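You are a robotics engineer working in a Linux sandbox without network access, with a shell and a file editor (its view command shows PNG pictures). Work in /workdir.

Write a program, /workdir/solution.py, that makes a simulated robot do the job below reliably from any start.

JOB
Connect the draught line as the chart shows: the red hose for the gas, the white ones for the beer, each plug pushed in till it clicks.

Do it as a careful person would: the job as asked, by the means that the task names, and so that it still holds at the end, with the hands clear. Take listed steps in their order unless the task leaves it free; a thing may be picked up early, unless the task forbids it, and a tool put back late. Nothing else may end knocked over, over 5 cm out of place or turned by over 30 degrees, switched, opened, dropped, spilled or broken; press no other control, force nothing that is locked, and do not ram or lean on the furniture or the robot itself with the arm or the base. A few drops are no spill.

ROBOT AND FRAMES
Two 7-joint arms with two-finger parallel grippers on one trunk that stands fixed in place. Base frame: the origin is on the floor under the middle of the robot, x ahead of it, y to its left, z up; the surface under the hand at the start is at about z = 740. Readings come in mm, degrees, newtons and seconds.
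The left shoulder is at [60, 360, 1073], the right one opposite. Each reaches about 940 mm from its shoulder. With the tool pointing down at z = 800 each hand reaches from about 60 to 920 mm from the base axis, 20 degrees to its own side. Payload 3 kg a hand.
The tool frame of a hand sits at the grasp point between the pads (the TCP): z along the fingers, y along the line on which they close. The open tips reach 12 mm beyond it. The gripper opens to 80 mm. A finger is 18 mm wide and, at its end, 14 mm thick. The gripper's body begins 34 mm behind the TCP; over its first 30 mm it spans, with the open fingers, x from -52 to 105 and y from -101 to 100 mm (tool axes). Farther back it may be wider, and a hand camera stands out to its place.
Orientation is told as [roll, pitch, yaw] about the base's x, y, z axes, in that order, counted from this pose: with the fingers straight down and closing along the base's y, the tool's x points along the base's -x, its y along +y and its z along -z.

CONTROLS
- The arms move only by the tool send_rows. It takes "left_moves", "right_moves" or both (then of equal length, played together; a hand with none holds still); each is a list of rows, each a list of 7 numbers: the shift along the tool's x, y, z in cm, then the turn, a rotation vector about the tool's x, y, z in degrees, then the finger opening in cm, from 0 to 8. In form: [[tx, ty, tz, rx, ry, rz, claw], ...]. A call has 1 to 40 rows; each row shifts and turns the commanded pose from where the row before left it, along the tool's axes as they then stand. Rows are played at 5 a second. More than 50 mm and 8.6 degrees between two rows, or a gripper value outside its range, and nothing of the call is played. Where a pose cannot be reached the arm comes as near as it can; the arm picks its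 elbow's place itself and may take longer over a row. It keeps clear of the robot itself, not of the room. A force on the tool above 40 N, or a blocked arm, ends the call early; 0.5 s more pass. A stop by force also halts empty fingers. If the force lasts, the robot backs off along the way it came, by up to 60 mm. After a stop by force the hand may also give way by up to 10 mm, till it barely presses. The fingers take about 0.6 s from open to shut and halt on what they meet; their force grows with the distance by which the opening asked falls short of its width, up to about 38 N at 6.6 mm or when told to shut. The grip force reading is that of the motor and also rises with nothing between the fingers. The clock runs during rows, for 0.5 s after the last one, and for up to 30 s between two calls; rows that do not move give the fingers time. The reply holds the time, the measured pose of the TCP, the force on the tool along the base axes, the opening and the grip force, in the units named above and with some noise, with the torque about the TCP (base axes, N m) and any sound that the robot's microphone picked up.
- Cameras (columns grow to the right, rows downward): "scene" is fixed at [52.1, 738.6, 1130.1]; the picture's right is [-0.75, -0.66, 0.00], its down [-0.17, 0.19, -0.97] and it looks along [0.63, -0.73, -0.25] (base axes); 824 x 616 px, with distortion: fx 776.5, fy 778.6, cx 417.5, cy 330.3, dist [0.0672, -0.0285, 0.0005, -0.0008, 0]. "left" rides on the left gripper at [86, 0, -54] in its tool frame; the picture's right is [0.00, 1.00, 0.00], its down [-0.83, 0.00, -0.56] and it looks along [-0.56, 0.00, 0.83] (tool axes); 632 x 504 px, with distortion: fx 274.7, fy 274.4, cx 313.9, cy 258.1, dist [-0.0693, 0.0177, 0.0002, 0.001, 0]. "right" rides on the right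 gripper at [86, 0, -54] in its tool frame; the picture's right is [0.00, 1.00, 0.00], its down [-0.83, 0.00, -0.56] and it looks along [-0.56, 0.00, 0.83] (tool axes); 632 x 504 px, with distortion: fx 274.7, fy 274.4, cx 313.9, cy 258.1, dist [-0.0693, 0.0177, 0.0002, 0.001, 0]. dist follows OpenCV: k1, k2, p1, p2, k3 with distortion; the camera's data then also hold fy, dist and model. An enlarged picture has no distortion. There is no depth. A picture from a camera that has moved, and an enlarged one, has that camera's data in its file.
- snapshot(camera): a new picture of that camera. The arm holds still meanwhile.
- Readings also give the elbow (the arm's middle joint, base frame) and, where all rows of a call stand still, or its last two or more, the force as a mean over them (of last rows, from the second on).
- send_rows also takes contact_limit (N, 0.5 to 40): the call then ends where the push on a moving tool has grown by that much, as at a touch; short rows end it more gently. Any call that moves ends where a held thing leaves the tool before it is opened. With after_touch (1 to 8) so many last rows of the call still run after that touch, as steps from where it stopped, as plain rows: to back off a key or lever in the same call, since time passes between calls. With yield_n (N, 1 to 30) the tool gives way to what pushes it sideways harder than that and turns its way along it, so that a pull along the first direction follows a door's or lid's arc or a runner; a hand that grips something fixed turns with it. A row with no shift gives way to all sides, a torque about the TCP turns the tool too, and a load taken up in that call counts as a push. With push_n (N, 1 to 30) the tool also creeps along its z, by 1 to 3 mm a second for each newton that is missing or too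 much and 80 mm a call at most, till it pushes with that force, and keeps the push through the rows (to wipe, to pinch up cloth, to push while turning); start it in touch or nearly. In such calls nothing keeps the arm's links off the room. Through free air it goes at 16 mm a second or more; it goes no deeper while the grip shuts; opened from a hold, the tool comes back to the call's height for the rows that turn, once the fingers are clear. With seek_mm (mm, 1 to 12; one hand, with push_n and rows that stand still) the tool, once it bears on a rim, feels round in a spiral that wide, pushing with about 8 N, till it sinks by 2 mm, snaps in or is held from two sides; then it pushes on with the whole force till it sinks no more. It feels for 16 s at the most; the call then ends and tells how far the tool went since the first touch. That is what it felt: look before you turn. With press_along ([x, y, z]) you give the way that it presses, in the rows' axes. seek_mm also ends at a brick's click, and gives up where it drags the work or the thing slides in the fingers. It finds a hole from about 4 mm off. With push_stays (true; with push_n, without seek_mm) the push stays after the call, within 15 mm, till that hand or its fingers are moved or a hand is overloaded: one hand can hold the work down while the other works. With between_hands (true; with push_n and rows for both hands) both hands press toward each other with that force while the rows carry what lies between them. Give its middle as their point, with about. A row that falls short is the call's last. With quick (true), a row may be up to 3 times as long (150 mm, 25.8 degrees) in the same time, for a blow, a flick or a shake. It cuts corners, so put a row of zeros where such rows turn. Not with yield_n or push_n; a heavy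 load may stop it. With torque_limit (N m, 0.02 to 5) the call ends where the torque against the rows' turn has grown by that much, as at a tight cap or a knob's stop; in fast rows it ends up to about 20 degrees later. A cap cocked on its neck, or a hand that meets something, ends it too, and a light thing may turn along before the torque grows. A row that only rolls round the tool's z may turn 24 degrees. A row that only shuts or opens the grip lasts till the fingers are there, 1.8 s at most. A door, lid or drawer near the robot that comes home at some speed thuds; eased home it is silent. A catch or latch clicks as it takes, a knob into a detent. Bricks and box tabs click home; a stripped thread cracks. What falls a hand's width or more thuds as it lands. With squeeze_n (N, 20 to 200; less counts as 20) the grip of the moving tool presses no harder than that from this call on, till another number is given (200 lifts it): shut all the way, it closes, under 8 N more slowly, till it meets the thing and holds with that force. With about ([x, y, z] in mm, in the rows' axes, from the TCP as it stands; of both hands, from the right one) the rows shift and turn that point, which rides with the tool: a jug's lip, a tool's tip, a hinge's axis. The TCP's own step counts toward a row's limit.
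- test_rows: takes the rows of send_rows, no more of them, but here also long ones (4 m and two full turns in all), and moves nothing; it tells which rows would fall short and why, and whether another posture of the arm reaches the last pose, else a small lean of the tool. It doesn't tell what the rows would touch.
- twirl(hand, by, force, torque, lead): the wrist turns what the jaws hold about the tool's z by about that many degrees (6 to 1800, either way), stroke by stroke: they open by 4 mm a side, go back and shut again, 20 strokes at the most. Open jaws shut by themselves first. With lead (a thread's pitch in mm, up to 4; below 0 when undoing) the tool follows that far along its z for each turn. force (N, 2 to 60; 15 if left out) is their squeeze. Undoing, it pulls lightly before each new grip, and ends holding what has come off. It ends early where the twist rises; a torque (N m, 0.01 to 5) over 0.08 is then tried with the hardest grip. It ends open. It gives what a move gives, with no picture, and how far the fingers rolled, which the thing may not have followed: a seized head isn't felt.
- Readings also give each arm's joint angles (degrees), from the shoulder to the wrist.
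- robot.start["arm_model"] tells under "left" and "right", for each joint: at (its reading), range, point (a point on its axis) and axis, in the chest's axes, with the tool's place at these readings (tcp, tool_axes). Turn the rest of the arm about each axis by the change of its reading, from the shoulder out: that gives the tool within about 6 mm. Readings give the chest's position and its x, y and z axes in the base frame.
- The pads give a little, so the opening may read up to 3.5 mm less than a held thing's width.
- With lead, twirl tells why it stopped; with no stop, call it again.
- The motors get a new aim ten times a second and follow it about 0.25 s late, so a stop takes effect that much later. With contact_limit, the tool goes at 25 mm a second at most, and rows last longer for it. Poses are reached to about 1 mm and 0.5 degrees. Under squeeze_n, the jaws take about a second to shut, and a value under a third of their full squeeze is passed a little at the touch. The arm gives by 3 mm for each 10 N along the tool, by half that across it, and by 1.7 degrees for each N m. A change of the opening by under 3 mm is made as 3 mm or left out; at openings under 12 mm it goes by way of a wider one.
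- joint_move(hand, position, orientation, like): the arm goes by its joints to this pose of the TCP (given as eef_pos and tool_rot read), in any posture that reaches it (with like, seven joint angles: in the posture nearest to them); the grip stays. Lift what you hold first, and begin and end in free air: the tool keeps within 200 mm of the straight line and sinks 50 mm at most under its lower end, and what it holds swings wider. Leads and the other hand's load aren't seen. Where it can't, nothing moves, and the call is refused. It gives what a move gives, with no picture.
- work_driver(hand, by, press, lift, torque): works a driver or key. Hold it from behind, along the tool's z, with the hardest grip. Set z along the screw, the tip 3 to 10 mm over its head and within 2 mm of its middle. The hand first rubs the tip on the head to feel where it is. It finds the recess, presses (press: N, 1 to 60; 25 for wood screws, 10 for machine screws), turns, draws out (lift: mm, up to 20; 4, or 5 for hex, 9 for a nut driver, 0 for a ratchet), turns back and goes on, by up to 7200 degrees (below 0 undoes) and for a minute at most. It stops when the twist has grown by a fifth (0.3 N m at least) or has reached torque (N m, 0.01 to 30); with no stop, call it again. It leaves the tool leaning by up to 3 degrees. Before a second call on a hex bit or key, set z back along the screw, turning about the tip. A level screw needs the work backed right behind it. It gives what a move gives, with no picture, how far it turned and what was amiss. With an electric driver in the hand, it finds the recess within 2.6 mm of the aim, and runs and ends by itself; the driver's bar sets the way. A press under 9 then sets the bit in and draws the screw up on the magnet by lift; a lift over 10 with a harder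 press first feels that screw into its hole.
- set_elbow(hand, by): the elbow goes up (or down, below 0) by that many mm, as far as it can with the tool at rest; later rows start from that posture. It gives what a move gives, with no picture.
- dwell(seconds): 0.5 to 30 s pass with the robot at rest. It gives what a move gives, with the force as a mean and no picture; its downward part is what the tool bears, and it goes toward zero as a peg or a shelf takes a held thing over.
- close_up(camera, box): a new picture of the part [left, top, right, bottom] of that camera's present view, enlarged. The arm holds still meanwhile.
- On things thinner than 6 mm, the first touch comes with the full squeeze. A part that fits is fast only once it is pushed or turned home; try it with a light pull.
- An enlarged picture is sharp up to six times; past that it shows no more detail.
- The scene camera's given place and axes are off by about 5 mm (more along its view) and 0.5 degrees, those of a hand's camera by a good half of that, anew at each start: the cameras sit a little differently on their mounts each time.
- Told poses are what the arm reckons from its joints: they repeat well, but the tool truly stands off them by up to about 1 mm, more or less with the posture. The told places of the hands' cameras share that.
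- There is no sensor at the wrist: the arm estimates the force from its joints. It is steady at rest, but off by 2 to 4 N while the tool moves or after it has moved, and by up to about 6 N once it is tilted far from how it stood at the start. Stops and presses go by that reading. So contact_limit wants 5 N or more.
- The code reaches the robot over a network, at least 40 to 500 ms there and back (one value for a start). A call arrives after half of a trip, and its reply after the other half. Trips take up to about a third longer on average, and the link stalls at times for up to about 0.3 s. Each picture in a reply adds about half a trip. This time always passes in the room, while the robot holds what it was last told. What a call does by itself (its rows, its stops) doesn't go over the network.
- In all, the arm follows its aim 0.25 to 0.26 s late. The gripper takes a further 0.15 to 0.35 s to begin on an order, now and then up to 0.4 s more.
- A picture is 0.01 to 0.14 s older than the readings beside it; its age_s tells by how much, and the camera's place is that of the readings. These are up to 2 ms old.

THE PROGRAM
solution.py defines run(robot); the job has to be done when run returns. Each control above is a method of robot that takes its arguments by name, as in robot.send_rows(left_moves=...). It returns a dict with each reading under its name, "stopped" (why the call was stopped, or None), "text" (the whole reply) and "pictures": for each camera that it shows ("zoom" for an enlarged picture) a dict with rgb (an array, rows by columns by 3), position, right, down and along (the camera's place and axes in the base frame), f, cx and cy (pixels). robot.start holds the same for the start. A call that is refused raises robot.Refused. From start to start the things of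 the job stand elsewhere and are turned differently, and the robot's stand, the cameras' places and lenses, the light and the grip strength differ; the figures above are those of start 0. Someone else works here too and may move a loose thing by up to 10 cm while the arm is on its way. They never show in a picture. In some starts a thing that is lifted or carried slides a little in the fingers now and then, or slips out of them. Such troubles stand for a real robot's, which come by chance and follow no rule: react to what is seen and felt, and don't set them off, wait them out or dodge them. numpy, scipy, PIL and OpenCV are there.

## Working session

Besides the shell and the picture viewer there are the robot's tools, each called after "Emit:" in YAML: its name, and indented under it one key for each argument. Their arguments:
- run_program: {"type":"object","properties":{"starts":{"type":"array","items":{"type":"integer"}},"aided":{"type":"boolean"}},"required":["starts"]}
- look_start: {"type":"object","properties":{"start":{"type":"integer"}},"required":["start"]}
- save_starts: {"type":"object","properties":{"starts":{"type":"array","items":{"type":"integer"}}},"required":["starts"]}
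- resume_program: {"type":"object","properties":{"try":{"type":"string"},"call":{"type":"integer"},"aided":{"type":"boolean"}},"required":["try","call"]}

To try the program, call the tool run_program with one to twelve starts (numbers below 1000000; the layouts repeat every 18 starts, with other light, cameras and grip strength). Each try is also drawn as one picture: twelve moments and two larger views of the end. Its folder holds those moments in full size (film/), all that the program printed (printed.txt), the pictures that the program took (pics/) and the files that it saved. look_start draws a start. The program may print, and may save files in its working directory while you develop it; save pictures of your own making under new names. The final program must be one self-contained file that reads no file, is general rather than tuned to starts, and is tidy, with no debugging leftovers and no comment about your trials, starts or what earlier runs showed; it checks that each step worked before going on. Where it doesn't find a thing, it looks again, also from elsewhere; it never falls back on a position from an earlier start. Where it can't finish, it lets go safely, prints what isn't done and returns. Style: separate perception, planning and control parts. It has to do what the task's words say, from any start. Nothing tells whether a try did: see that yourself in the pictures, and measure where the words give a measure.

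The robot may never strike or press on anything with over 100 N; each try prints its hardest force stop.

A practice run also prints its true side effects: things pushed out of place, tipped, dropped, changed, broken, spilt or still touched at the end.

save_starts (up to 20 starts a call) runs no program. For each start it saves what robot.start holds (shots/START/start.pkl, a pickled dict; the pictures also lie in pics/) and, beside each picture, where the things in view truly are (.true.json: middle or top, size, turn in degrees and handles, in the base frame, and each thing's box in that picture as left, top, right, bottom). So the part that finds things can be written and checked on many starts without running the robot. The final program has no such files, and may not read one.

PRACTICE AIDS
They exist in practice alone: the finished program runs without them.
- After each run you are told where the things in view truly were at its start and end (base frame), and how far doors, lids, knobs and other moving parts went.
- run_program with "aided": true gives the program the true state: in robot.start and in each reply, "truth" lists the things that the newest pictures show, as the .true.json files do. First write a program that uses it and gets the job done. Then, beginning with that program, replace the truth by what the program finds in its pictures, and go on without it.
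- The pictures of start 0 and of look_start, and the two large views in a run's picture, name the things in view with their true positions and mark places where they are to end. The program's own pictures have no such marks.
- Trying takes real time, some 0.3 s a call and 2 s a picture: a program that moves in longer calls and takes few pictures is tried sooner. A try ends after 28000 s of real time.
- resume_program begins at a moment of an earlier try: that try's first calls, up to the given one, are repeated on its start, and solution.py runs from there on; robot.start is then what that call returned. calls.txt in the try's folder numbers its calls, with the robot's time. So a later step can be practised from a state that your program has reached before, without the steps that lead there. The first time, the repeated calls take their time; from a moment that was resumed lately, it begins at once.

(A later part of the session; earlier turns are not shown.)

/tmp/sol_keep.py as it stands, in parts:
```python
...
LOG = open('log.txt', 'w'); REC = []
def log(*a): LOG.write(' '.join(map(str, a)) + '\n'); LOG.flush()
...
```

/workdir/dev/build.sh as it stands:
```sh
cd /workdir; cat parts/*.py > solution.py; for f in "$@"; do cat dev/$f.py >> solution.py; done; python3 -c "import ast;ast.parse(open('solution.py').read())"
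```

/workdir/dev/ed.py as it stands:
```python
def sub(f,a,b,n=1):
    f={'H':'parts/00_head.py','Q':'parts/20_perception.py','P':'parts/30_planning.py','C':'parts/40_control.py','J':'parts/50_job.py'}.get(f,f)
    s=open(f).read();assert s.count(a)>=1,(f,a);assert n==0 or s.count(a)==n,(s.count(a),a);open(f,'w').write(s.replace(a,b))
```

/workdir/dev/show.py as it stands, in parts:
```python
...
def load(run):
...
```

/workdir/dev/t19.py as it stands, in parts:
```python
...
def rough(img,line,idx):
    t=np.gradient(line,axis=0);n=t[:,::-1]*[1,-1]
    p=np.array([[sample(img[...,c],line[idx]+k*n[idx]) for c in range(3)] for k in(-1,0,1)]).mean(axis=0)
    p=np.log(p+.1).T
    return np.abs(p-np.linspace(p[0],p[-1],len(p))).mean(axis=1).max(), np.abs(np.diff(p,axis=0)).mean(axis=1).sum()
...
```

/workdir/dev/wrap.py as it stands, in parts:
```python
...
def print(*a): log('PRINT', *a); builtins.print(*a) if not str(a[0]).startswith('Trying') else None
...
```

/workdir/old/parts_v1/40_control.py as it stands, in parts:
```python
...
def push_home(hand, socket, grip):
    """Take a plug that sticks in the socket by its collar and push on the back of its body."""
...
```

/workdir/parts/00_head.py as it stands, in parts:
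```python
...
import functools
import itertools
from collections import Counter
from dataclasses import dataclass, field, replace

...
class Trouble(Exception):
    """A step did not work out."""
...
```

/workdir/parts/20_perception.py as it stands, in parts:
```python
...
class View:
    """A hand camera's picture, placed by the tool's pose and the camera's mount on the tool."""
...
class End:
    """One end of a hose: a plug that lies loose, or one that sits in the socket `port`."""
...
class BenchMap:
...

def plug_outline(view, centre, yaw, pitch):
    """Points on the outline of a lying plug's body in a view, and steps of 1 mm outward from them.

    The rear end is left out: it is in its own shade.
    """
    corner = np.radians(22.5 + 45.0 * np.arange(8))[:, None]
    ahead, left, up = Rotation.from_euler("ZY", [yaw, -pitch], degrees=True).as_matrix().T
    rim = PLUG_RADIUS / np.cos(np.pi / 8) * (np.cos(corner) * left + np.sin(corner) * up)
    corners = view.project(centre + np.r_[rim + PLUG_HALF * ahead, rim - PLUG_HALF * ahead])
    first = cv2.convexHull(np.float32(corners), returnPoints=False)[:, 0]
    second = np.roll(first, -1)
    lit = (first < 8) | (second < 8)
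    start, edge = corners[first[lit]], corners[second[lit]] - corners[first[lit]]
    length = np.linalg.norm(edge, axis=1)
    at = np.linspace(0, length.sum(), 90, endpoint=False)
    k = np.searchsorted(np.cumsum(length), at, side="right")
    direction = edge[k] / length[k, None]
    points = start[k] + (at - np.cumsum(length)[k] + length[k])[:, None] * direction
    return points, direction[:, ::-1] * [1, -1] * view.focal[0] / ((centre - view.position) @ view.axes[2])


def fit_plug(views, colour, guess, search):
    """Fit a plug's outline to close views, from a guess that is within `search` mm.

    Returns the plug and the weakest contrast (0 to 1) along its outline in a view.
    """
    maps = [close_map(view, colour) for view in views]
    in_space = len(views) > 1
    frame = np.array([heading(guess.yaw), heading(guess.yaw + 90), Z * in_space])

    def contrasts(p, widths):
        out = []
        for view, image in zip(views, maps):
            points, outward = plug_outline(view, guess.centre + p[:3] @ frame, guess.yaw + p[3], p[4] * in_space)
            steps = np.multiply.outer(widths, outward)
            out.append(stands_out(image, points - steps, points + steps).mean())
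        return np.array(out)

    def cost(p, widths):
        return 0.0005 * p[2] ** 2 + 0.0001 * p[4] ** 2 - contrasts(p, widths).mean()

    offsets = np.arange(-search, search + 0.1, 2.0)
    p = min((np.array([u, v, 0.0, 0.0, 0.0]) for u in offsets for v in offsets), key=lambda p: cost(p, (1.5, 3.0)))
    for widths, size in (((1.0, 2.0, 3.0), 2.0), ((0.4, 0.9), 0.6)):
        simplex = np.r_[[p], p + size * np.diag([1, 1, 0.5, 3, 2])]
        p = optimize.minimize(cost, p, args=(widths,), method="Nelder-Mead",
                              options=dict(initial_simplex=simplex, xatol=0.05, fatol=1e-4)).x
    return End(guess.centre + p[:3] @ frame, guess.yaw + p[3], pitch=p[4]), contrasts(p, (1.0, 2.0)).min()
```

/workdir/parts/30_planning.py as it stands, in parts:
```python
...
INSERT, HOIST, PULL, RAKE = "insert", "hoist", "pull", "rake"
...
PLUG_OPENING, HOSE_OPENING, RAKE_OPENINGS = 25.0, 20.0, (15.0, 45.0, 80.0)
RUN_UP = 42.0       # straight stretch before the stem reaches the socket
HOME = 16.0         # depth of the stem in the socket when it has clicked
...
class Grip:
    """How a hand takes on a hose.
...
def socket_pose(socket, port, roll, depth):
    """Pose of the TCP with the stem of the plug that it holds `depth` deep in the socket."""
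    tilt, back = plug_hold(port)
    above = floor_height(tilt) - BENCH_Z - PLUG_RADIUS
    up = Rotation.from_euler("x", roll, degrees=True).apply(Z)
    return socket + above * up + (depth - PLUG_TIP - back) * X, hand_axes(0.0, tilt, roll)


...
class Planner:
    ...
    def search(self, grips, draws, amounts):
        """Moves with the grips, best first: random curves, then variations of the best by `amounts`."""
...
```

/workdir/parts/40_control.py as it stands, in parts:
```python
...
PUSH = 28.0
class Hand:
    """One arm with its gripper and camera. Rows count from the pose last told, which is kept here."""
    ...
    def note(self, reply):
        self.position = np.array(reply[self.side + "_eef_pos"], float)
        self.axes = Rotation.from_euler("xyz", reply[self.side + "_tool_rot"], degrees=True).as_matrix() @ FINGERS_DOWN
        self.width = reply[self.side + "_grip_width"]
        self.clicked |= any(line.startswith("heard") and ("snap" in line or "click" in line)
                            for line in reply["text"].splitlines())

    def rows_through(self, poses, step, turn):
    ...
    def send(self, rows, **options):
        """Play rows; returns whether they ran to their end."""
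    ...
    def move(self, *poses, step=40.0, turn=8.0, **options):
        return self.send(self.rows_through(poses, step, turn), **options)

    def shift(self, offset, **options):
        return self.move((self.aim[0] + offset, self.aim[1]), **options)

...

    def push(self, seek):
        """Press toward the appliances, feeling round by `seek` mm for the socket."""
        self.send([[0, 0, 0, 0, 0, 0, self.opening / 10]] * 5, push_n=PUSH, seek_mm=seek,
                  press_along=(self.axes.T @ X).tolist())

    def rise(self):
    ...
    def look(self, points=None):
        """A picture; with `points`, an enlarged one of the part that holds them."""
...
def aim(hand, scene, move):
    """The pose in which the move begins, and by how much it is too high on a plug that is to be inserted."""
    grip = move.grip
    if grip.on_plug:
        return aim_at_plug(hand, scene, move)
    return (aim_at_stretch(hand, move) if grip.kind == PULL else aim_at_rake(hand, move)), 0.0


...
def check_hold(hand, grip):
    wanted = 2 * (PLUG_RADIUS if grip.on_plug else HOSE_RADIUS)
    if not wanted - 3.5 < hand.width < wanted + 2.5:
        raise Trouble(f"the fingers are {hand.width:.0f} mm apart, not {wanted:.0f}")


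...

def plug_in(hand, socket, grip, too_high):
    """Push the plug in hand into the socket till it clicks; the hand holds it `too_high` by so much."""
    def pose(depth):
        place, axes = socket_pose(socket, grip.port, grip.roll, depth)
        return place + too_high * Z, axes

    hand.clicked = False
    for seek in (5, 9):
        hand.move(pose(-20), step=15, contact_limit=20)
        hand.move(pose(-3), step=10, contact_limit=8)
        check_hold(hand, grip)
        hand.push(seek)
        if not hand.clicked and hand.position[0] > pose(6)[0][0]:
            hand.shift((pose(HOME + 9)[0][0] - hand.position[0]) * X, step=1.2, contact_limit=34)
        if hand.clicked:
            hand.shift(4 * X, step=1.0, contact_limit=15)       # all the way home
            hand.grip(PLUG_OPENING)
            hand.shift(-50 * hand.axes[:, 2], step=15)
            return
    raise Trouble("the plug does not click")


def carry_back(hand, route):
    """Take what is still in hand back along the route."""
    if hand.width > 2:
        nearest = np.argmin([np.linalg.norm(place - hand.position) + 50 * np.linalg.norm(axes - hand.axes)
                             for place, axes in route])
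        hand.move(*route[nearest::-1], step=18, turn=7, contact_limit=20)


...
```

```bash
cd /workdir && awk '/^MOVE/{n++} n==4' runs/021_start46/log.txt | cut -c1-330 | sed 's/J \[[^]]*\]//' | tail -12; echo;  awk '/^MOVE/{n++} n==7||n==8' runs/021_start46/log.txt | cut -c1-330 | sed 's/J \[[^]]*\]//' | grep -v TEST
```

```text
   199.6 l [733.1 208.1 756.3] [-0.1, -25.0, -7.8] F [1.5, 1.6, -0.6] w 15.8 
   202.7 l [732.7 209.  815.9] [-0.1, -25.1, -5.8] F [0.7, 1.5, -1.2] w 15.8 
   209.9 l [713.5 345.7 815.9] [30.6, -21.8, -12.2] F [0.0, 1.5, -2.3] w 15.8 
   211.7 l [736.  346.1 799. ] [30.6, -21.8, -12.2] F [-0.9, 0.9, -1.6] w 15.8 
   213.1 l [752.2 346.3 799.7] [30.6, -21.9, -12.2] F [-1.6, 1.1, -1.4] w 15.8 
   218.1 l [772.7 345.9 799.3] [30.7, -20.9, -12.0] F [-3.5, 2.3, -1.6] w 15.8  the left tool went since the first touch: [11.2, 0.1, 0.1] heard: snap stopped in row 5 (left hand): it sank and bears again, or is held from two sides; the commanded pose is now the measured one
   219.9 l [772.7 345.9 799.3] [30.7, -20.9, -12.0] F [-4.4, 2.2, -1.4] w 15.8  stopped in row 4 (left hand): the force on the tool changed by as much as was asked; the commanded pose now lies on the row's line, as far along as the tool got
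   221.4 l [772.7 345.9 799.3] [30.7, -20.9, -12.0] F [-3.3, 1.9, -0.9] w 24.8 
   222.9 l [752.4 324.6 839.1] [30.7, -20.9, -12.0] F [0.8, 0.8, -1.2] w 24.8 
   224.4 l [753.  323.9 989.6] [30.7, -20.8, -12.0] F [-0.6, 2.3, -2.8] w 24.8 
   226.7 l [ 651.1   63.2 1096.5] [0.1, 7.7, 0.1] F [-0.4, 1.1, 0.2] w 24.8 
SCENE ('CO2 OUT',) [('r', ['CO2 OUT'], 448, 112, True, []), ('w', [], 436, 107, True, [0]), ('w', [], 432, 46, True, [3]), ('w', [], 436, 46, True, [2])] strays 0

MOVE insert red left KEG GAS link 21 [668.2 199.2 -49. ] cost 3.69 0.00 [712.9 248.9   0. ]
   351.9 l [668.4 198.9 990.5] [0.2, 0.2, -49.1] F [0.0, 1.3, 0.9] w 25.4 
   353.2 l [668.  199.  880.3] [0.1, 0.0, -49.0] F [-1.8, 0.3, 0.0] w 25.4 
   FIT [673.9 192.9 748.3] -48.0 from [672.1 194.7 748.3] -49.0 q 1.00
   355.3 l [670.4 198.2 811.3] [0.0, -25.2, -47.9] F [0.4, 2.2, 0.3] w 25.4 
   FIT [673.3 194.  750.9] -48.1 from [673.9 192.9 748.3] -48.0 q 1.00
   357.0 l [671.  197.9 808.9] [-0.1, -15.7, -48.2] F [-0.3, 1.3, -1.3] w 25.4 
   359.7 l [670.4 197.8 759. ] [-0.1, -15.7, -48.2] F [1.1, 0.6, 1.6] w 25.4 
   361.2 l [670.4 197.7 759.1] [-0.1, -15.7, -48.2] F [1.1, 0.6, 1.5] w 16.5 
   364.2 l [668.  199.9 816.1] [0.0, -24.9, -48.9] F [-0.1, 0.7, -0.5] w 16.5 
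   369.4 l [713.5 249.1 816.9] [-0.2, -25.0, -0.1] F [-0.5, 0.4, -0.6] w 15.8 
   371.2 l [734.7 249.3 800.7] [-0.2, -25.0, -0.1] F [-1.2, 2.3, -1.1] w 15.8 
   372.6 l [752.1 249.3 800.8] [-0.1, -25.0, -0.1] F [0.2, 1.7, -1.4] w 15.8 
   379.9 l [761.1 249.3 793.8] [0.3, -23.4, -0.3] F [-3.3, 1.9, 0.6] w 15.5  the left tool went since the first touch: [5.2, 0.0, -6.4] stopped in row 5 (left hand): it sank and bears again, or is held from two sides; the commanded pose is now the measured one
   383.8 l [767.  249.  788.9] [0.3, -22.0, -0.3] F [-3.9, 1.3, 3.3] w 15.8  stopped in row 16 (left hand): the force on the tool changed by as much as was asked; the commanded pose now lies on the row's line, as far along as the tool got
   385.9 l [735.3 249.2 799.4] [0.1, -25.2, 0.0] F [1.2, 2.0, 0.0] w 15.8 
   387.3 l [752.5 249.2 799.5] [0.2, -25.2, 0.0] F [-1.7, 1.0, -0.8] w 15.8 
   405.4 l [762.9 255.1 797.7] [0.1, -25.0, -0.2] F [-7.9, 0.1, -3.1] w 15.8  the left tool went since the first touch: [0.1, 5.6, -1.9]
   409.1 l [772.2 254.8 790.8] [0.2, -24.2, -0.2] F [-27.3, -0.7, -6.4] w 15.8 
   416.2 l [677.7 199.6 822.1] [0.9, -25.7, -49.1] F [0.2, 2.3, 0.4] w 15.8 
   419.0 l [679.3 198.2 783.4] [1.0, -25.7, -49.2] F [1.2, 1.2, 2.9] w 15.8  stopped in row 6 (left hand): the force on the tool changed by as much as was asked; the commanded pose now lies on the row's line, as far along as the tool got
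   421.0 l [679.4 198.  783.3] [1.0, -25.6, -49.1] F [0.6, 1.3, -0.2] w 24.8 
   422.9 l [678.7 200.6 988.3] [0.9, -25.6, -49.1] F [0.1, 1.6, -0.4] w 24.8 
PRINT Trying anew: the plug does not click
   425.6 l [ 652.    62.7 1096.1] [-0.2, 7.9, 0.0] F [-0.2, 2.1, -1.7] w 24.8 
SCENE ('CO2 OUT',) [('r', ['CO2 OUT'], 455, 111, True, []), ('w', [], 436, 97, True, [0]), ('w', [], 432, 46, True, [3]), ('w', [], 436, 46, True, [2])] strays 0
MOVE insert red left KEG GAS link 21 [690.8 196.7 -30. ] cost 3.23 0.00 [712.9 248.9   0. ]
   430.3 l [691.  196.7 989.7] [0.0, -0.1, -30.0] F [-0.7, 1.4, 0.3] w 24.8 
   431.8 l [690.6 196.9 880. ] [0.1, 0.0, -29.9] F [-0.2, 1.0, -1.1] w 24.8 
   FIT [697.5 190.2 748.3] -36.0 from [695.9 193.7 748.3] -30.0 q 1.00
   433.7 l [692.8 192.9 811.3] [0.1, -25.0, -36.0] F [0.5, 2.1, 1.7] w 24.8 
   FIT [694.2 192.  754.6] -36.4 from [697.5 190.2 748.3] -36.0 q 1.00
   435.4 l [688.5 195.5 810.3] [-0.1, -33.0, -36.2] F [0.7, 1.4, 0.6] w 24.8 
   438.1 l [688.6 195.5 759.5] [-0.2, -33.0, -36.2] F [1.3, 0.5, -0.2] w 24.8 
   439.6 l [688.6 195.5 759.5] [-0.2, -33.0, -36.2] F [1.4, 0.6, -0.3] w 16.2 
   442.6 l [691.  196.4 816.5] [0.2, -25.1, -30.1] F [0.0, 1.8, -1.3] w 16.2 
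   447.2 l [713.5 248.8 816.3] [-0.2, -25.1, -0.2] F [-0.5, 1.3, -1.0] w 16.2 
   449.0 l [735.  248.5 801.1] [-0.2, -25.2, -0.2] F [-0.4, 1.9, 0.3] w 16.2 
   450.4 l [752.4 249.  800.8] [-0.1, -25.1, -0.2] F [-1.1, 1.4, -3.2] w 16.2 
   457.2 l [761.2 249.  796.4] [-0.2, -24.0, -0.2] F [-1.4, -0.1, 1.0] w 15.8  the left tool went since the first touch: [6.2, 0.4, -3.7] stopped in row 5 (left hand): it sank and bears again, or is held from two sides; the commanded pose is now the measured one
   459.9 l [762.  249.1 795.5] [-0.3, -23.2, 0.0] F [-5.7, 1.6, 1.9] w 15.8  stopped in row 10 (left hand): the force on the tool changed by as much as was asked; the commanded pose now lies on the row's line, as far along as the tool got
   461.7 l [734.7 248.7 800.3] [0.3, -25.5, -0.3] F [1.4, 1.6, -0.4] w 15.8 
   463.1 l [752.8 248.9 800.5] [0.3, -25.6, -0.2] F [-1.1, 2.3, -0.5] w 15.8 
   470.8 l [760.9 248.9 795.3] [0.4, -24.3, -0.3] F [-2.2, 1.6, -1.4] w 15.8  the left tool went since the first touch: [5.2, 0.0, -4.6] stopped in row 5 (left hand): it sank and bears again, or is held from two sides; the commanded pose is now the measured one
   473.5 l [761.7 249.  794.3] [0.6, -24.0, -0.2] F [-2.3, 0.5, -0.3] w 15.8  stopped in row 10 (left hand): the force on the tool changed by as much as was asked; the commanded pose now lies on the row's line, as far along as the tool got
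   479.8 l [691.2 197.  815.9] [-0.2, -25.4, -29.9] F [0.2, 1.1, -1.1] w 15.8 
   482.7 l [691.8 196.5 759.4] [-0.2, -25.4, -29.9] F [0.2, 1.2, 2.8] w 15.8 
   484.2 l [691.8 196.9 759.3] [0.1, -25.4, -30.1] F [1.5, 1.3, 0.0] w 24.8 
   486.9 l [691.1 197.  809.3] [0.1, -25.4, -30.1] F [0.1, 0.9, -1.8] w 24.8 
   488.7 l [689.6 197.2 990. ] [0.1, -25.3, -30.0] F [0.2, 3.4, -1.0] w 24.8 
PRINT Trying anew: the plug does not click
   491.1 l [ 651.4   62.7 1096.4] [0.1, 7.8, 0.3] F [-0.4, 1.8, -1.0] w 24.8 
SCENE ('CO2 OUT',) [('r', ['CO2 OUT'], 454, 123, True, []), ('w', [], 432, 46, True, [3]), ('w', [], 436, 105, True, [0]), ('w', [], 436, 46, True, [1])] strays 0
```

```bash
cd /workdir && cat dev/t24.py; cat dev/t26.py; cat dev/show.py; ls runs | tail -50 | tr '\n' ' '
```

```text
# fits (second look) and how the insertion went
import pickle,sys,numpy as np
np.set_printoptions(precision=1,suppress=True,linewidth=200)
for run in sys.argv[1:]:
    D=pickle.load(open(run+'/rec.pkl','rb'));m=None;out=[]
    for r in D['rec']:
        if r[0]=='move': m=r[1];n=0
        if r[0]=='fit':
            n+=1
            if n==2 and m['grip']['kind']=='insert': out.append('%+.0f/%.1f%s'%(r[4]['pitch'],r[4]['centre'][2]-748.3,'' if m['ok'] else '!'))
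    print(run[5:],' '.join(out))
import re,sys,pickle
rows=[]
for run in sys.argv[1:]:
    T=open(run+'/log.txt').read().split('\nMOVE ')
    D=pickle.load(open(run+'/rec.pkl','rb'));P=[];
    for r in D['rec']:
        if r[0]=='move': P.append(None)
        if r[0]=='fit': P[-1]=r[4]
    for k,t in enumerate(T[1:]):
        if not t.startswith('insert') or 'first touch' not in t: continue
        L=[l for l in t.split('\nSCENE')[0].split('\n')];w=[float(m.group(1)) for l in L for m in [re.search(r' w ([\d.]+)',l)] if m and 10<float(m.group(1))<20]
        s=[re.search(r'touch: \[([^]]*)\]',l).group(1) for l in L if 'first touch' in l]
        n=[i for i,l in enumerate(L) if 'heard' in l];f=[i for i,l in enumerate(L) if 'first touch' in l]
        rows.append((w[0],w[2],run[5:],k,t.split(' link')[0][7:],'%+.0f'%P[k]['pitch'],s,'snap+%d'%(n[0]-f[0]) if n else 'NO'))
rows.sort()
print(len(rows))
for r in rows:
    z=abs(float(r[6][0].split(',')[2]))
    if r[0]>16.05 or z>2 or r[7]=='NO' or r[7] not in('snap+0','snap+1'): print(*r)
import collections;print(collections.Counter((r[0],r[7]) for r in rows))
exec(open('/workdir/dev/lib.py').read())
def load(run):
    D=pickle.load(open(run+'/rec.pkl','rb'));out=[]
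    for r in D['rec']:
        if r[0]=='bench': out.append(dict(tiles=r[1],args=r[2],move=None))
        if r[0]=='scene':
            s=r[1];o=out[-1];o['raw']=s
            o['scene']=Scene(s['sockets'],s['area'],[Hose(c,tuple(e and End(**e) for e in E),p,ce) for c,E,p,ce in s['hoses']],s['taken'],s.get('strays',np.zeros((0,3))))
            for h,b in zip(o['scene'].hoses,s.get('beneath',())): h.beneath={o['scene'].hoses[i] for i in b}
        if r[0]=='move' and 'kind' in r[1]['grip']:
            m=r[1];o=out[-1];o['move']=Move(o['scene'].hoses[m['hose']],Grip(**m['grip']),m['controls'],m['cost'],m['outcome']);o['ok']=m['ok']
    return D['start'],[o for o in out if 'scene' in o]
def bench_of(o): return BenchMap([View(*t,o['raw']['mount']) for t in o['tiles']],*o['args'])
if __name__=='__main__':
    st,O=load(sys.argv[1]);ims=[]
    a,z=(int(sys.argv[2]),int(sys.argv[3])) if len(sys.argv)>2 else (0,99)
    for k,o in list(enumerate(O))[a:z]:
        b=bench_of(o);s=o['scene'];im=draw(b,s.hoses,[e for h in s.hoses for e in h.ends if e],s.area)
        im=im.copy()
        if o['move']:
            im[:60]=0;draw_move(b,im,o['move']);im[40:70]=im[5:35]
        cv2.putText(im,'%d %s'%(k,'' if o.get('ok',True) else 'FAILED'),(640,62),0,.7,(0,255,255),2)
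        ims.append(im[40:])
    n=len(ims);mont(ims,'view/m.png',2 if n<=6 else 3,scale=1 if n<=6 else .8)
002_start0 003_start0 004_start0 005_start0 006_start0 007_start1 007_start2 007_start3 008_start10 008_start11 008_start14 008_start17 008_start6 008_start7 009_start0 010_start0 010_start11 010_start6 010_start7 011_start0 011_start11 011_start6 011_start7 012_start6 013_start6 014_start6 015_start6 016_start6 017_start0 018_start21 018_start24 018_start25 018_start29 019_start21 020_start37 020_start38 020_start39 020_start40 020_start41 020_start45 021_start46 021_start48 021_start49 021_start50 021_start51 021_start59 022_start46 
```

```bash
cd /workdir && export OMP_NUM_THREADS=1 && cp -r parts old/parts_v4 && cat dev/lib.py | head -20 && python3 - <<'E'
exec(open('/workdir/dev/ed.py').read())
sub('Q','''def plug_outline(view, centre, yaw, pitch):
    """Points on the outline of a lying plug's body in a view, and steps of 1 mm outward from them.

    The rear end is left out: it is in its own shade.
    """
    corner = np.radians(22.5 + 45.0 * np.arange(8))[:, None]''','''def plug_outline(view, centre, yaw, pitch, roll):
    """Points on the outline of a lying plug's body in a view, and steps of 1 mm outward from them.

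    The rear end is left out: it is in its own shade.
    """
    corner = np.radians(roll + 22.5 + 45.0 * np.arange(8))[:, None]''')
sub('Q','''guess.yaw + p[3], p[4] * in_space)''','''guess.yaw + p[3], *p[4:] * in_space)''')
sub('Q','''    p = min((np.array([u, v, 0.0, 0.0, 0.0]) for u in offsets for v in offsets), key=lambda p: cost(p, (1.5, 3.0)))
    for widths, size in (((1.0, 2.0, 3.0), 2.0), ((0.4, 0.9), 0.6)):
        simplex = np.r_[[p], p + size * np.diag([1, 1, 0.5, 3, 2])]
        p = optimize.minimize(cost, p, args=(widths,), method="Nelder-Mead",
                              options=dict(initial_simplex=simplex, xatol=0.05, fatol=1e-4)).x
''','''    rough = min((np.r_[u, v, np.zeros(4)] for u in offsets for v in offsets), key=lambda p: cost(p, (1.5, 3.0)))
    p = min((refined(np.r_[rough[:5], roll]) for roll in ((0, 15, 30) if in_space else (0,))), key=lambda fit: fit.fun).x
    global LAST; LAST = p
''')
sub('Q','''    offsets = np.arange(-search, search + 0.1, 2.0)
    rough''','''    def refined(p):
        for widths, size in (((1.0, 2.0, 3.0), 2.0), ((0.4, 0.9), 0.6)):
            simplex = np.r_[[p], p + size * np.diag([1, 1, 0.5, 3, 2, 4])]
            fit = optimize.minimize(cost, p, args=(widths,), method="Nelder-Mead",
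                                    options=dict(initial_simplex=simplex, xatol=0.1, fatol=1e-4))
            p = fit.x
        return fit

    offsets = np.arange(-search, search + 0.1, 2.0)
    rough''')
E
cat > dev/t27.py <<'E'
# refit second looks with the current fit_plug; list against grip width and seek offsets
exec(open('/workdir/dev/lib.py').read())
import re,time
for run in sys.argv[1:]:
    T=open(run+'/log.txt').read().split('\nMOVE ')[1:]
    D=pickle.load(open(run+'/rec.pkl','rb'));P=[];mount={}
    for r in D['rec']:
        if r[0]=='scene': last=r[1]['mount']
        if r[0]=='move': P.append([r[1]])
        if r[0]=='fit': P[-1].append(r)
    # mounts: by the side that surveyed
    M={}
    for r in D['rec']:
        if r[0]=='scene': M[tuple(np.round(r[1]['mount'],3))]=r[1]['mount']
    for k,t in enumerate(T):
        if not t.startswith('insert') or len(P[k])<3: continue
        L=t.split('\nSCENE')[0].split('\n');w=[float(m.group(1)) for l in L for m in [re.search(r' w ([\d.]+)',l)] if m and 10<float(m.group(1))<20]
        s=[re.search(r'touch: \[([^]]*)\]',l).group(1) for l in L if 'first touch' in l]
        f1,f2=P[k][1:3];old=f2[4]
        best=None
        for m in M.values():
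            v1=View(*f1[1][0],m);p,q=fit_plug([v1],f1[2],End(**f1[3]),8);e=np.linalg.norm(p.centre-f1[4]['centre'])
            if best is None or e<best[0]: best=(e,m)
        m=best[1];t0=time.time()
        p,q=fit_plug([View(*f[1][0],m) for f in (f1,f2)],f2[2],End(**f2[3]),2)
        print(run[5:],k,f2[2][0],'e%.1f'%best[0],'w',w[:1],'old %+.0f/%.1f'%(old['pitch'],old['centre'][2]-748.3),'new %+.0f/%.1f roll %.0f q%.2f'%(p.pitch,p.centre[2]-748.3,(LAST[5]+22.5)%45-22.5,q),s[:1],'' if P[k][0]['ok'] else 'FAIL','%.1fs'%(time.time()-t0))
E
python3 dev/t27.py runs/021_start46 runs/021_start48 runs/021_start49 runs/021_start50 runs/021_start51 runs/021_start59
```

```text
import glob,pickle,sys,time,json,os
sys.path.insert(0,'/workdir/dev')
for _f in sorted(glob.glob('/workdir/parts/*.py')): exec(compile(open(_f).read(),_f,'exec'))
from mont import mont
np.set_printoptions(precision=1,suppress=True,linewidth=200)
SH={0:(0,0),1:(-50,-50),2:(0,50),3:(50,50),4:(0,-50),5:(100,100),6:(-50,50),7:(50,100),8:(50,-50),9:(100,0),10:(100,50),11:(100,-50),12:(50,50),13:(100,-50),14:(100,100),15:(100,50),16:(100,0),17:(-50,0)}
def draw(b,hoses,ends=(),area=None):
    im=np.clip(b.image[:,:,::-1]*85,0,255).astype(np.uint8).copy()
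    cols=[(0,160,0),(255,60,0),(200,0,200),(0,200,255),(255,255,0),(0,100,255),(100,100,255)]
    for h,c in zip(hoses,cols):
        cv2.polylines(im,[np.int32(b.pixel(h.points).round())],False,c,1)
        u=b.pixel(h.points[len(h.points)//2]).astype(int)
        cv2.putText(im,'%d/%d'%(arc_lengths(h.points)[-1],h.certainty),(int(u[0])+4,int(u[1])-4),0,.45,(0,255,255))
    for e in ends:
        a,t=b.pixel([e.centre,e.centre+PLUG_TIP*heading(e.yaw)]).round().astype(int).tolist()
        cv2.line(im,a,t,(0,255,0),1);cv2.circle(im,a,3,(0,0,0) if e.doubt<.3 else (0,0,255),-1)
    if area:
        f,r,l=area;p=b.pixel([[b.face_x,r,745],[f,r,745],[f,l,745],[b.face_x,l,745]]);cv2.polylines(im,[np.int32(p)],False,(0,255,0))
    return im
def draw_move(b,im,m):
021_start46 3 r e0.0 w [15.8] old -1/0.5 new -1/0.1 roll -5 q1.00 ['11.2, 0.1, 0.1']  0.3s
021_start46 4 r e0.0 w [16.5] old -7/2.9 new -3/1.9 roll 19 q0.99 ['2.4, 2.5, -5.0'] FAIL 0.4s
021_start46 6 r e0.0 w [16.5] old -9/2.6 new -2/1.4 roll -21 q1.00 ['5.2, 0.0, -6.4'] FAIL 0.3s
021_start46 7 r e0.0 w [16.2] old +10/6.3 new +11/5.7 roll 8 q1.00 ['6.2, 0.4, -3.7'] FAIL 0.5s
021_start46 8 r e0.0 w [15.8] old +10/7.3 new +9/7.2 roll 5 q1.00 ['23.0, 0.2, 1.4'] FAIL 0.6s
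021_start46 15 w e0.7 w [15.8] old -0/-0.1 new -4/2.3 roll -1 q1.00 ['11.2, 0.1, 0.3']  0.4s
021_start46 24 w e0.8 w [19.8] old -0/0.1 new -1/1.1 roll -4 q1.00 ['11.4, 0.2, -0.1']  0.4s
021_start48 1 w e0.0 w [15.8] old +0/0.0 new +0/-0.0 roll 6 q1.00 ['11.5, 0.2, 0.3']  0.4s
021_start48 2 w e0.0 w [15.8] old +0/0.1 new -0/0.1 roll 2 q1.00 ['11.4, 0.3, 0.5']  0.4s
021_start48 3 w e0.0 w [15.8] old +0/0.1 new +0/0.1 roll 0 q1.00 ['11.6, 0.3, 0.6']  0.5s
021_start48 4 w e0.0 w [16.0] old +0/0.2 new -0/0.4 roll -4 q1.00 ['11.7, 0.1, 0.3']  0.4s
021_start48 7 r e0.0 w [15.8] old -0/0.2 new -0/0.2 roll -0 q1.00 ['12.1, 0.0, 0.6']  0.3s
021_start48 8 r e0.0 w [16.6] old -4/1.7 new +1/0.4 roll 18 q1.00 ['11.7, -0.1, 1.1']  0.4s
021_start48 12 w e0.0 w [16.0] old -0/-0.1 new +0/-0.2 roll 2 q1.00 ['13.0, 0.0, 0.3']  0.4s
021_start48 13 w e0.0 w [16.2] old -0/0.0 new +0/0.0 roll -6 q1.00 ['11.9, -0.1, 0.0']  0.4s
021_start49 1 r e0.0 w [16.6] old -9/2.9 new -1/0.9 roll 22 q1.00 ['17.8, -0.2, 0.0']  0.4s
021_start49 3 r e0.0 w [19.9] old -2/1.2 new -0/0.5 roll 15 q0.99 ['11.4, 0.1, 0.3']  0.4s
021_start49 6 w e0.0 w [15.8] old +2/0.2 new -6/1.8 roll 5 q0.94 ['11.5, 0.0, 0.1']  0.3s
021_start49 7 w e0.0 w [15.6] old -2/1.0 new -2/1.0 roll -0 q0.97 ['11.4, 0.3, 0.6']  0.3s
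021_start49 9 w e0.0 w [19.9] old -2/1.1 new -2/1.1 roll -2 q0.96 ['11.8, 0.3, 0.5']  0.3s
021_start49 10 w e0.0 w [15.7] old -1/0.4 new -0/0.4 roll -1 q0.97 ['10.9, 0.2, 0.0']  0.4s
021_start49 12 w e0.0 w [15.9] old +5/-0.8 new +2/-0.5 roll -0 q0.64 ['11.9, 1.8, 2.0']  0.3s
021_start49 15 w e0.0 w [15.8] old -1/1.0 new +0/0.9 roll 13 q0.95 ['11.5, 0.1, 0.3']  0.3s
021_start50 4 w e3.2 w [15.7] old -0/2.3 new +1/0.7 roll 4 q0.99 ['11.0, 0.3, 0.4']  0.3s
021_start50 5 w e0.0 w [15.7] old -0/0.8 new -0/0.8 roll -2 q0.99 ['11.6, -0.2, 0.0']  0.4s
021_start50 11 r e0.0 w [16.0] old -1/-0.2 new -1/-0.2 roll 1 q1.00 ['11.6, 0.1, 0.2']  0.3s
021_start50 14 r e0.0 w [19.8] old -7/1.1 new -6/1.0 roll 15 q0.99 ['8.2, -0.7, 0.0']  0.3s
021_start50 17 w e3.3 w [19.8] old -3/2.7 new -1/1.2 roll -3 q0.98 ['11.6, 0.4, 0.3']  0.4s
021_start50 19 w e0.0 w [19.8] old -2/0.8 new -1/0.8 roll -2 q0.98 ['12.0, -0.2, 0.6']  0.4s
021_start50 21 w e0.0 w [15.7] old -1/0.4 new -2/0.6 roll -4 q0.97 ['11.3, 0.2, 0.6']  0.4s
021_start50 22 w e0.0 w [16.6] old -2/0.9 new -1/0.9 roll -1 q0.96 ['12.0, -0.1, 0.2']  0.4s
021_start51 2 w e3.2 w [15.7] old -1/1.3 new -2/0.5 roll -4 q0.98 ['1.1, 6.2, 4.5'] FAIL 0.5s
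021_start51 3 w e3.3 w [15.7] old +0/0.9 new -4/0.9 roll 10 q0.98 ['11.1, 0.1, 0.3']  0.4s
021_start51 4 w e3.2 w [15.7] old -1/1.2 new -1/2.3 roll 8 q0.96 ['11.6, 0.1, 0.4']  0.4s
021_start51 7 w e3.3 w [19.7] old +0/0.5 new -1/-0.3 roll 12 q0.97 ['12.1, 0.1, 0.4']  0.3s
021_start51 8 w e3.2 w [19.7] old -0/2.9 new -1/1.6 roll -3 q0.98 ['11.8, -0.1, 0.6']  0.4s
021_start51 12 r e0.0 w [16.7] old -2/1.0 new -1/0.6 roll 18 q1.00 ['7.4, -0.1, 0.9']  0.4s
021_start51 13 r e0.0 w [16.5] old -6/2.0 new -1/0.9 roll 19 q1.00 ['12.1, 0.0, 1.4']  0.3s
021_start51 14 w e0.0 w [15.7] old +0/0.9 new +0/0.8 roll 4 q0.97 ['11.2, 0.0, 0.7']  0.4s
021_start51 16 w e0.0 w [19.7] old -0/0.4 new -0/0.4 roll 0 q0.97 ['11.4, -0.2, 0.4']  0.4s
021_start59 1 r e0.0 w [15.5] old -0/0.7 new +0/0.8 roll -3 q1.00 ['16.2, 0.5, -1.7']  0.3s
021_start59 2 r e0.0 w [16.8] old -2/2.1 new +1/1.1 roll 16 q1.00 ['16.5, 1.0, -1.8']  0.3s
021_start59 4 w e1.8 w [15.5] old -2/1.0 new -3/0.4 roll -3 q0.99 ['5.8, 0.3, -0.1']  0.4s
021_start59 5 w e1.8 w [15.8] old +1/0.4 new +3/-0.8 roll 9 q0.90 ['11.2, 0.3, -0.1']  0.3s
021_start59 9 w e1.8 w [19.8] old -1/1.5 new +0/0.6 roll -7 q0.98 ['11.2, 0.2, 0.4']  0.3s
021_start59 10 w e0.0 w [19.8] old -2/2.1 new -1/1.9 roll -6 q0.98 ['11.1, -0.2, -0.2']  0.4s
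021_start59 11 w e0.0 w [15.5] old -1/2.0 new -0/1.8 roll 2 q0.91 ['11.6, -0.2, 0.2']  0.4s
021_start59 12 w e0.0 w [15.5] old +2/2.0 new +2/1.8 roll -4 q0.93 ['11.6, -0.4, 0.5']  0.3s
```

```bash
cd /workdir && cat dev/e9.py; ls dev; grep -nE "push_n" runs/021_start46/calls.txt | cut -c1-200; sed -n 1,5p runs/021_start46/calls.txt | cut -c1-300
```

```text
import pickle
def run(robot):
    np.set_printoptions(precision=1, suppress=True)
    h = Hand(robot, 'left') if 'left' in robot.start.get('pictures', {}) else None
    r = robot.snapshot(camera='left'); z = robot.close_up(camera='left', box=[234, 220, 394, 380])
    print(r['left_eef_pos'] if 'left_eef_pos' in r else list(r), [t for t in r['truth'] if t['name'] == 'hose plug'][:3])
    pickle.dump((robot.start, r, z), open('look.pkl', 'wb'))
base.py
build.sh
cal.py
cam.py
e1.py
e2.py
e3.py
e4.py
e5.py
e6.py
e7.py
e8.py
e9.py
ed.py
ex.py
kin.py
land.py
lib.py
mont.py
plan.py
plugviews.pkl
show.py
show2.py
sim.py
stereo.py
t1.py
t10.py
t11.py
t12.py
t13.py
t14.py
t15.py
t16.py
t17.py
t18.py
t19.py
t2.py
t20.py
t21.py
t22.py
t23.py
t24.py
t25.py
t26.py
t27.py
t3.py
t4.py
t5.py
t6.py
t7.py
t8.py
t9.py
wrap.py
1 1.7 s joint_move
2 3.3 s joint_move
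3 3.5 s snapshot
4 5.7 s joint_move
5 5.9 s snapshot
```

```bash
cd /workdir && grep -nE " (255\.3|372\.6|450\.4|516\.5|379\.9|457\.2|524\.6) s" runs/021_start46/calls.txt; ls runs/022_start46 runs/022_start46/pics | head -30; python3 - <<'E'
import pickle
s,r,z=pickle.load(open('/workdir/runs/022_start46/look.pkl','rb'))
print(s.keys());print(s['text'][:900]);print(r.keys())
E
```

```text
120:120 255.3 s send_rows
163:163 372.6 s send_rows
164:164 379.9 s send_rows
189:189 450.4 s send_rows
190:190 457.2 s send_rows
216:216 516.5 s send_rows
217:217 524.6 s send_rows
runs/022_start46:
calls.txt
film
film.png
look.pkl
pics
printed.txt
solution.py

runs/022_start46/pics:
145_left.json
145_left.png
146_zoom.json
146_zoom.png
dict_keys(['stopped', 'text', 't', 'left_eef_pos', 'left_tool_rot', 'left_force', 'left_mean force', 'left_ft_torque', 'left_grip_width', 'left_finger_force', 'left_joint angles', 'left_elbow', 'right_eef_pos', 'right_tool_rot', 'right_force', 'right_mean force', 'right_ft_torque', 'right_grip_width', 'right_finger_force', 'right_joint angles', 'right_elbow', "left joints allow a turn about the tool's z of", 'chest position', 'chest axes', 'truth', 'pictures', 'arm_model'])
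t: 252.1
left_eef_pos: [712.6, 248.7, 816.8]
left_tool_rot: [0.0, -24.8, -0.3]
left_force: [-0.2, 0.4, -0.4]
left_mean force: [-0.11, 0.58, -0.84]
left_ft_torque: [0.07, -0.16, -0.2]
left_grip_width: 16.2
left_finger_force: 35.0
left_joint angles: [29.3, 38.7, -15.6, 115.6, 32.4, 3.6, -13.2]
left_elbow: [297.0, 252.0, 1270.0]
right_eef_pos: [350.1, -479.9, 1120.2]
right_tool_rot: [0.0, 0.2, 0.0]
right_force: [0.4, -0.6, -0.3]
right_mean force: [0.47, -0.71, -0.29]
right_ft_torque: [-0.08, 0.08, 0.13]
right_grip_width: 24.8
right_finger_force: 0.1
right_joint angles: [-22.0, -45.0, -0.3, 151.1, -0.3, 74.1, -22.1]
right_elbow: [-93.0, -299.0, 1354.8]
left joints allow a turn about the tool's z of: [270.0, -160.0]
chest position: [-0.1, 0.0, 1073.0]
chest axes: [[1.0, 0.0, 0.0], [0.0, 1.0, 0.0], [0.0, 0.0, 1.0]]
dict_keys(['stopped', 'text', 'taken', 'truth', 'pictures'])
```

View /workdir/runs/022_start46/pics/146_zoom.png

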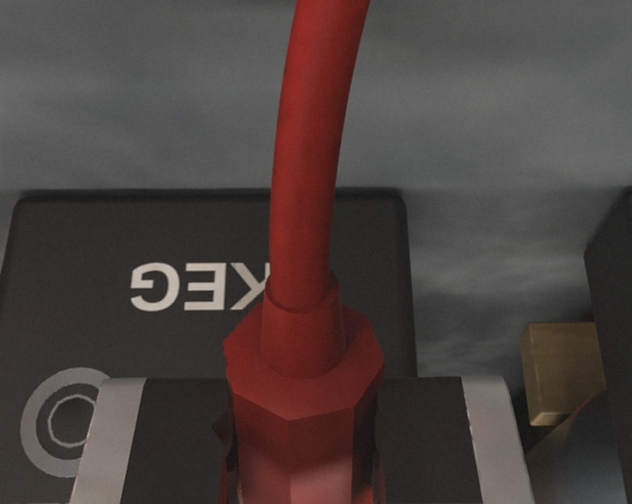

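```bash
cd /workdir && export OMP_NUM_THREADS=1 && python3 - <<'E'
exec(open('/workdir/dev/ed.py').read())
sub('Q','''    global LAST; LAST = p
''','')
sub('H','import itertools\n','import itertools\nimport re\n')
sub('C','''        self.width = reply[self.side + "_grip_width"]
''','''        self.width = reply[self.side + "_grip_width"]
        self.report = reply["text"]
''')
sub('C','''        self.clicked |= any(line.startswith("heard") and ("snap" in line or "click" in line)
                            for line in reply["text"].splitlines())
''','''        self.clicked |= bool(re.search(r"^heard.*(snap|click)", self.report, re.MULTILINE))
''')
sub('C','''    def push(self, seek):
        """Press toward the appliances, feeling round by `seek` mm for the socket."""
        self.send([[0, 0, 0, 0, 0, 0, self.opening / 10]] * 5, push_n=PUSH, seek_mm=seek,
                  press_along=(self.axes.T @ X).tolist())
''','''    def press(self, rows, force, **options):
        """Play rows while pressing toward the appliances, and hold still for a second after them."""
        self.send(rows + [[0, 0, 0, 0, 0, 0, self.opening / 10]] * 5, push_n=force,
                  press_along=(self.axes.T @ X).tolist(), **options)

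    def seek(self):
        """Feel round for a socket ahead and push in; returns how far the hand sank after its first touch."""
        self.press([], PUSH, seek_mm=6)
        went = re.search(r"since the first touch: \\[([^,]+),", self.report)
        return float(went[1]) if went else 0.0
''')
a=open('parts/40_control.py').read()
i,j=a.index('def plug_in('),a.index('def carry_back(')
new='''def push_home(hand, pose):
    """Push on a plug whose stem is in the socket till it clicks; `pose` gives the hand's pose for a depth."""
    def depth():
        return hand.position[0] - pose(0)[0][0]

    def push():
        hand.shift((HOME + 9 - depth()) * X, step=1.2, contact_limit=34)
        hand.shift((depth() - 1.0 + pose(0)[0][0] - hand.aim[0][0]) * X)

    push()
    if not hand.clicked and depth() < HOME:         # aslant in the fingers: in line with the socket it straightens
        hand.press(hand.rows_through([pose(depth())], 0.8, 1.0), 12)
        push()
    if not hand.clicked and depth() > HOME:         # slid back in the fingers: take it anew
        hand.move(pose(HOME), step=2)
        hand.grip(PLUG_OPENING)
        hand.move(pose(HOME - 8), step=4)
        hand.grip(0.0)
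        push()


def plug_in(hand, socket, grip, too_high):
    """Push the plug in hand into the socket till it clicks; the hand holds it `too_high` by so much."""
    def pose(depth):
        place, axes = socket_pose(socket, grip.port, grip.roll, depth)
        return place + too_high * Z, axes

    hand.clicked = False
    hand.move(pose(-20), step=15, contact_limit=20)
    for lower_by in (0, 7, -7):
        hand.move((pose(-3)[0] - lower_by * Z, pose(-3)[1]), step=10, contact_limit=8)
        check_hold(hand, grip)
        if hand.seek() > 1.8 and not hand.clicked:
            push_home(hand, pose)
        if hand.clicked:
            hand.shift(4 * X, step=1.0, contact_limit=15)       # all the way home
            hand.grip(PLUG_OPENING)
            hand.shift(-50 * hand.axes[:, 2], step=15)
            return
        hand.shift(-10 * X, step=3)
        hand.shift((pose(-20)[0][0] - hand.aim[0][0]) * X, step=10, contact_limit=20)
    raise Trouble("the plug does not click")


'''
open('parts/40_control.py','w').write(a[:i]+new+a[j:])
E
cat > dev/e10.py <<'E'

import pickle
def mk(robot, side):
    if side not in robot.start.get('pictures', {}):
        robot.start.setdefault('pictures', {})
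        for s in ('left', 'right'): robot.start['pictures'][s] = robot.snapshot(camera=s)['pictures'][s]
    return Hand(robot, side)
def run(robot):
    h = mk(robot, 'left'); h.opening = 0.0
    grip = Grip(INSERT, 'left', np.zeros(3), 25.0, 0, 25.0, 21, 6.0, 'KEG GAS', 0.0)
    socket = np.array([790.0, 248.9, 792.0]); socket += np.array([712.9, 248.9, 800.3]) - socket_pose(socket, 'KEG GAS', 0, -RUN_UP)[0]
    h.shift(-15 * X)
    try: plug_in(h, socket, grip, 0.0); print('clicked')
    except Trouble as t: print(t)
    LOG.close(); builtins.print(''.join(l.split(' J [')[0] + l.split(']')[-1][:90].rstrip() + (re.findall(r'touch: (\S+ \S+ \S+)', l) or [''])[0] + '\n' for l in open('log.txt')))
E
sh dev/build.sh wrap e10
```

```text
(no output)
```

Emit:
resume_program:
  try: "runs/021_start46"
  call: 189

```text
start 46: the program ran to its end; ended at 454 s after 5 calls; force stops 0; side effects: none; picture: runs/023_start46/film.png
truly, at the start (base frame, mm): red hose middle [722.0, 279.0, 744.0]; hose plug middle [672.0, 154.0, 748.0], turned -6.0 degrees; hose plug middle [728.0, 145.0, 748.0], turned -6.0 degrees; white hose middle [600.0, 247.0, 744.0]; hose plug middle [542.0, 125.0, 748.0], turned -10.0 degrees; hose plug middle [596.0, 112.0, 748.0], turned -9.0 degrees; white hose middle [685.0, -181.0, 747.0]; hose plug middle [724.0, -52.0, 749.0], turned -40.0 degrees; hose plug middle [766.0, -77.0, 749.0], turned -53.0 degrees; white hose middle [684.0, -136.0, 746.0]; hose plug middle [576.0, -55.0, 749.0], turned -49.0 degrees; hose plug middle [623.0, -16.0, 748.0], turned 49.0 degrees; notched divider middle [615.0, 445.0, 780.0], turned 0.0 degrees; stubby bottle middle [747.0, 457.0, 824.0], turned -15.0 degrees; thumb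 nut middle [562.0, 530.0, 747.0], turned -90.0 degrees; locking peg middle [617.0, 546.0, 749.0], turned -90.0 degrees
truly, at the end (base frame, mm): red hose middle [624.0, 328.0, 763.0]; hose plug middle [679.0, 185.0, 749.0], turned -138.0 degrees; hose plug middle [779.0, 350.0, 792.0], turned -90.0 degrees; white hose middle [600.0, 247.0, 744.0]; hose plug middle [542.0, 125.0, 748.0], turned -9.0 degrees; hose plug middle [597.0, 113.0, 748.0], turned -9.0 degrees; white hose middle [623.0, -173.0, 747.0]; hose plug middle [649.0, -37.0, 749.0], turned -38.0 degrees; hose plug middle [736.0, -88.0, 749.0], turned -84.0 degrees; white hose middle [619.0, -122.0, 746.0]; hose plug middle [508.0, -38.0, 749.0], turned -33.0 degrees; hose plug middle [610.0, 23.0, 748.0], turned 35.0 degrees; mini keg middle [940.0, 225.0, 805.0], turned 0.0 degrees; stubby bottle middle [747.0, 457.0, 824.0], turned -15.0 degrees; stubby bottle middle [833.0, 457.0, 824.0], turned -65.0 degrees; notched divider middle [615.0, 445.0, 780.0], turned 0.0 degrees
the fingers are 0 mm apart, not 17
   450.3 l [752.2 248.8 812.8] [-0.1, -24.8, -0.2] F [-0.1, 2.2, -1.8] w 0.0
   451.8 l [737.1 248.6 813. ] [-0.2, -24.9, -0.2] F [1.6, -0.3, -0.2] w 0.0
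   453.0 l [734.8 249.3 800.6] [0.3, -25.1, 0.2] F [-0.1, 0.9, 0.6] w 0.0
   454.4 l [751.5 248.9 800.7] [0.3, -25.1, 0.1] F [-1.6, 1.1, 0.3] w 0.0
PRINT the fingers are 0 mm apart, not 17
PRINT the fingers are 0 mm apart, not 17
```

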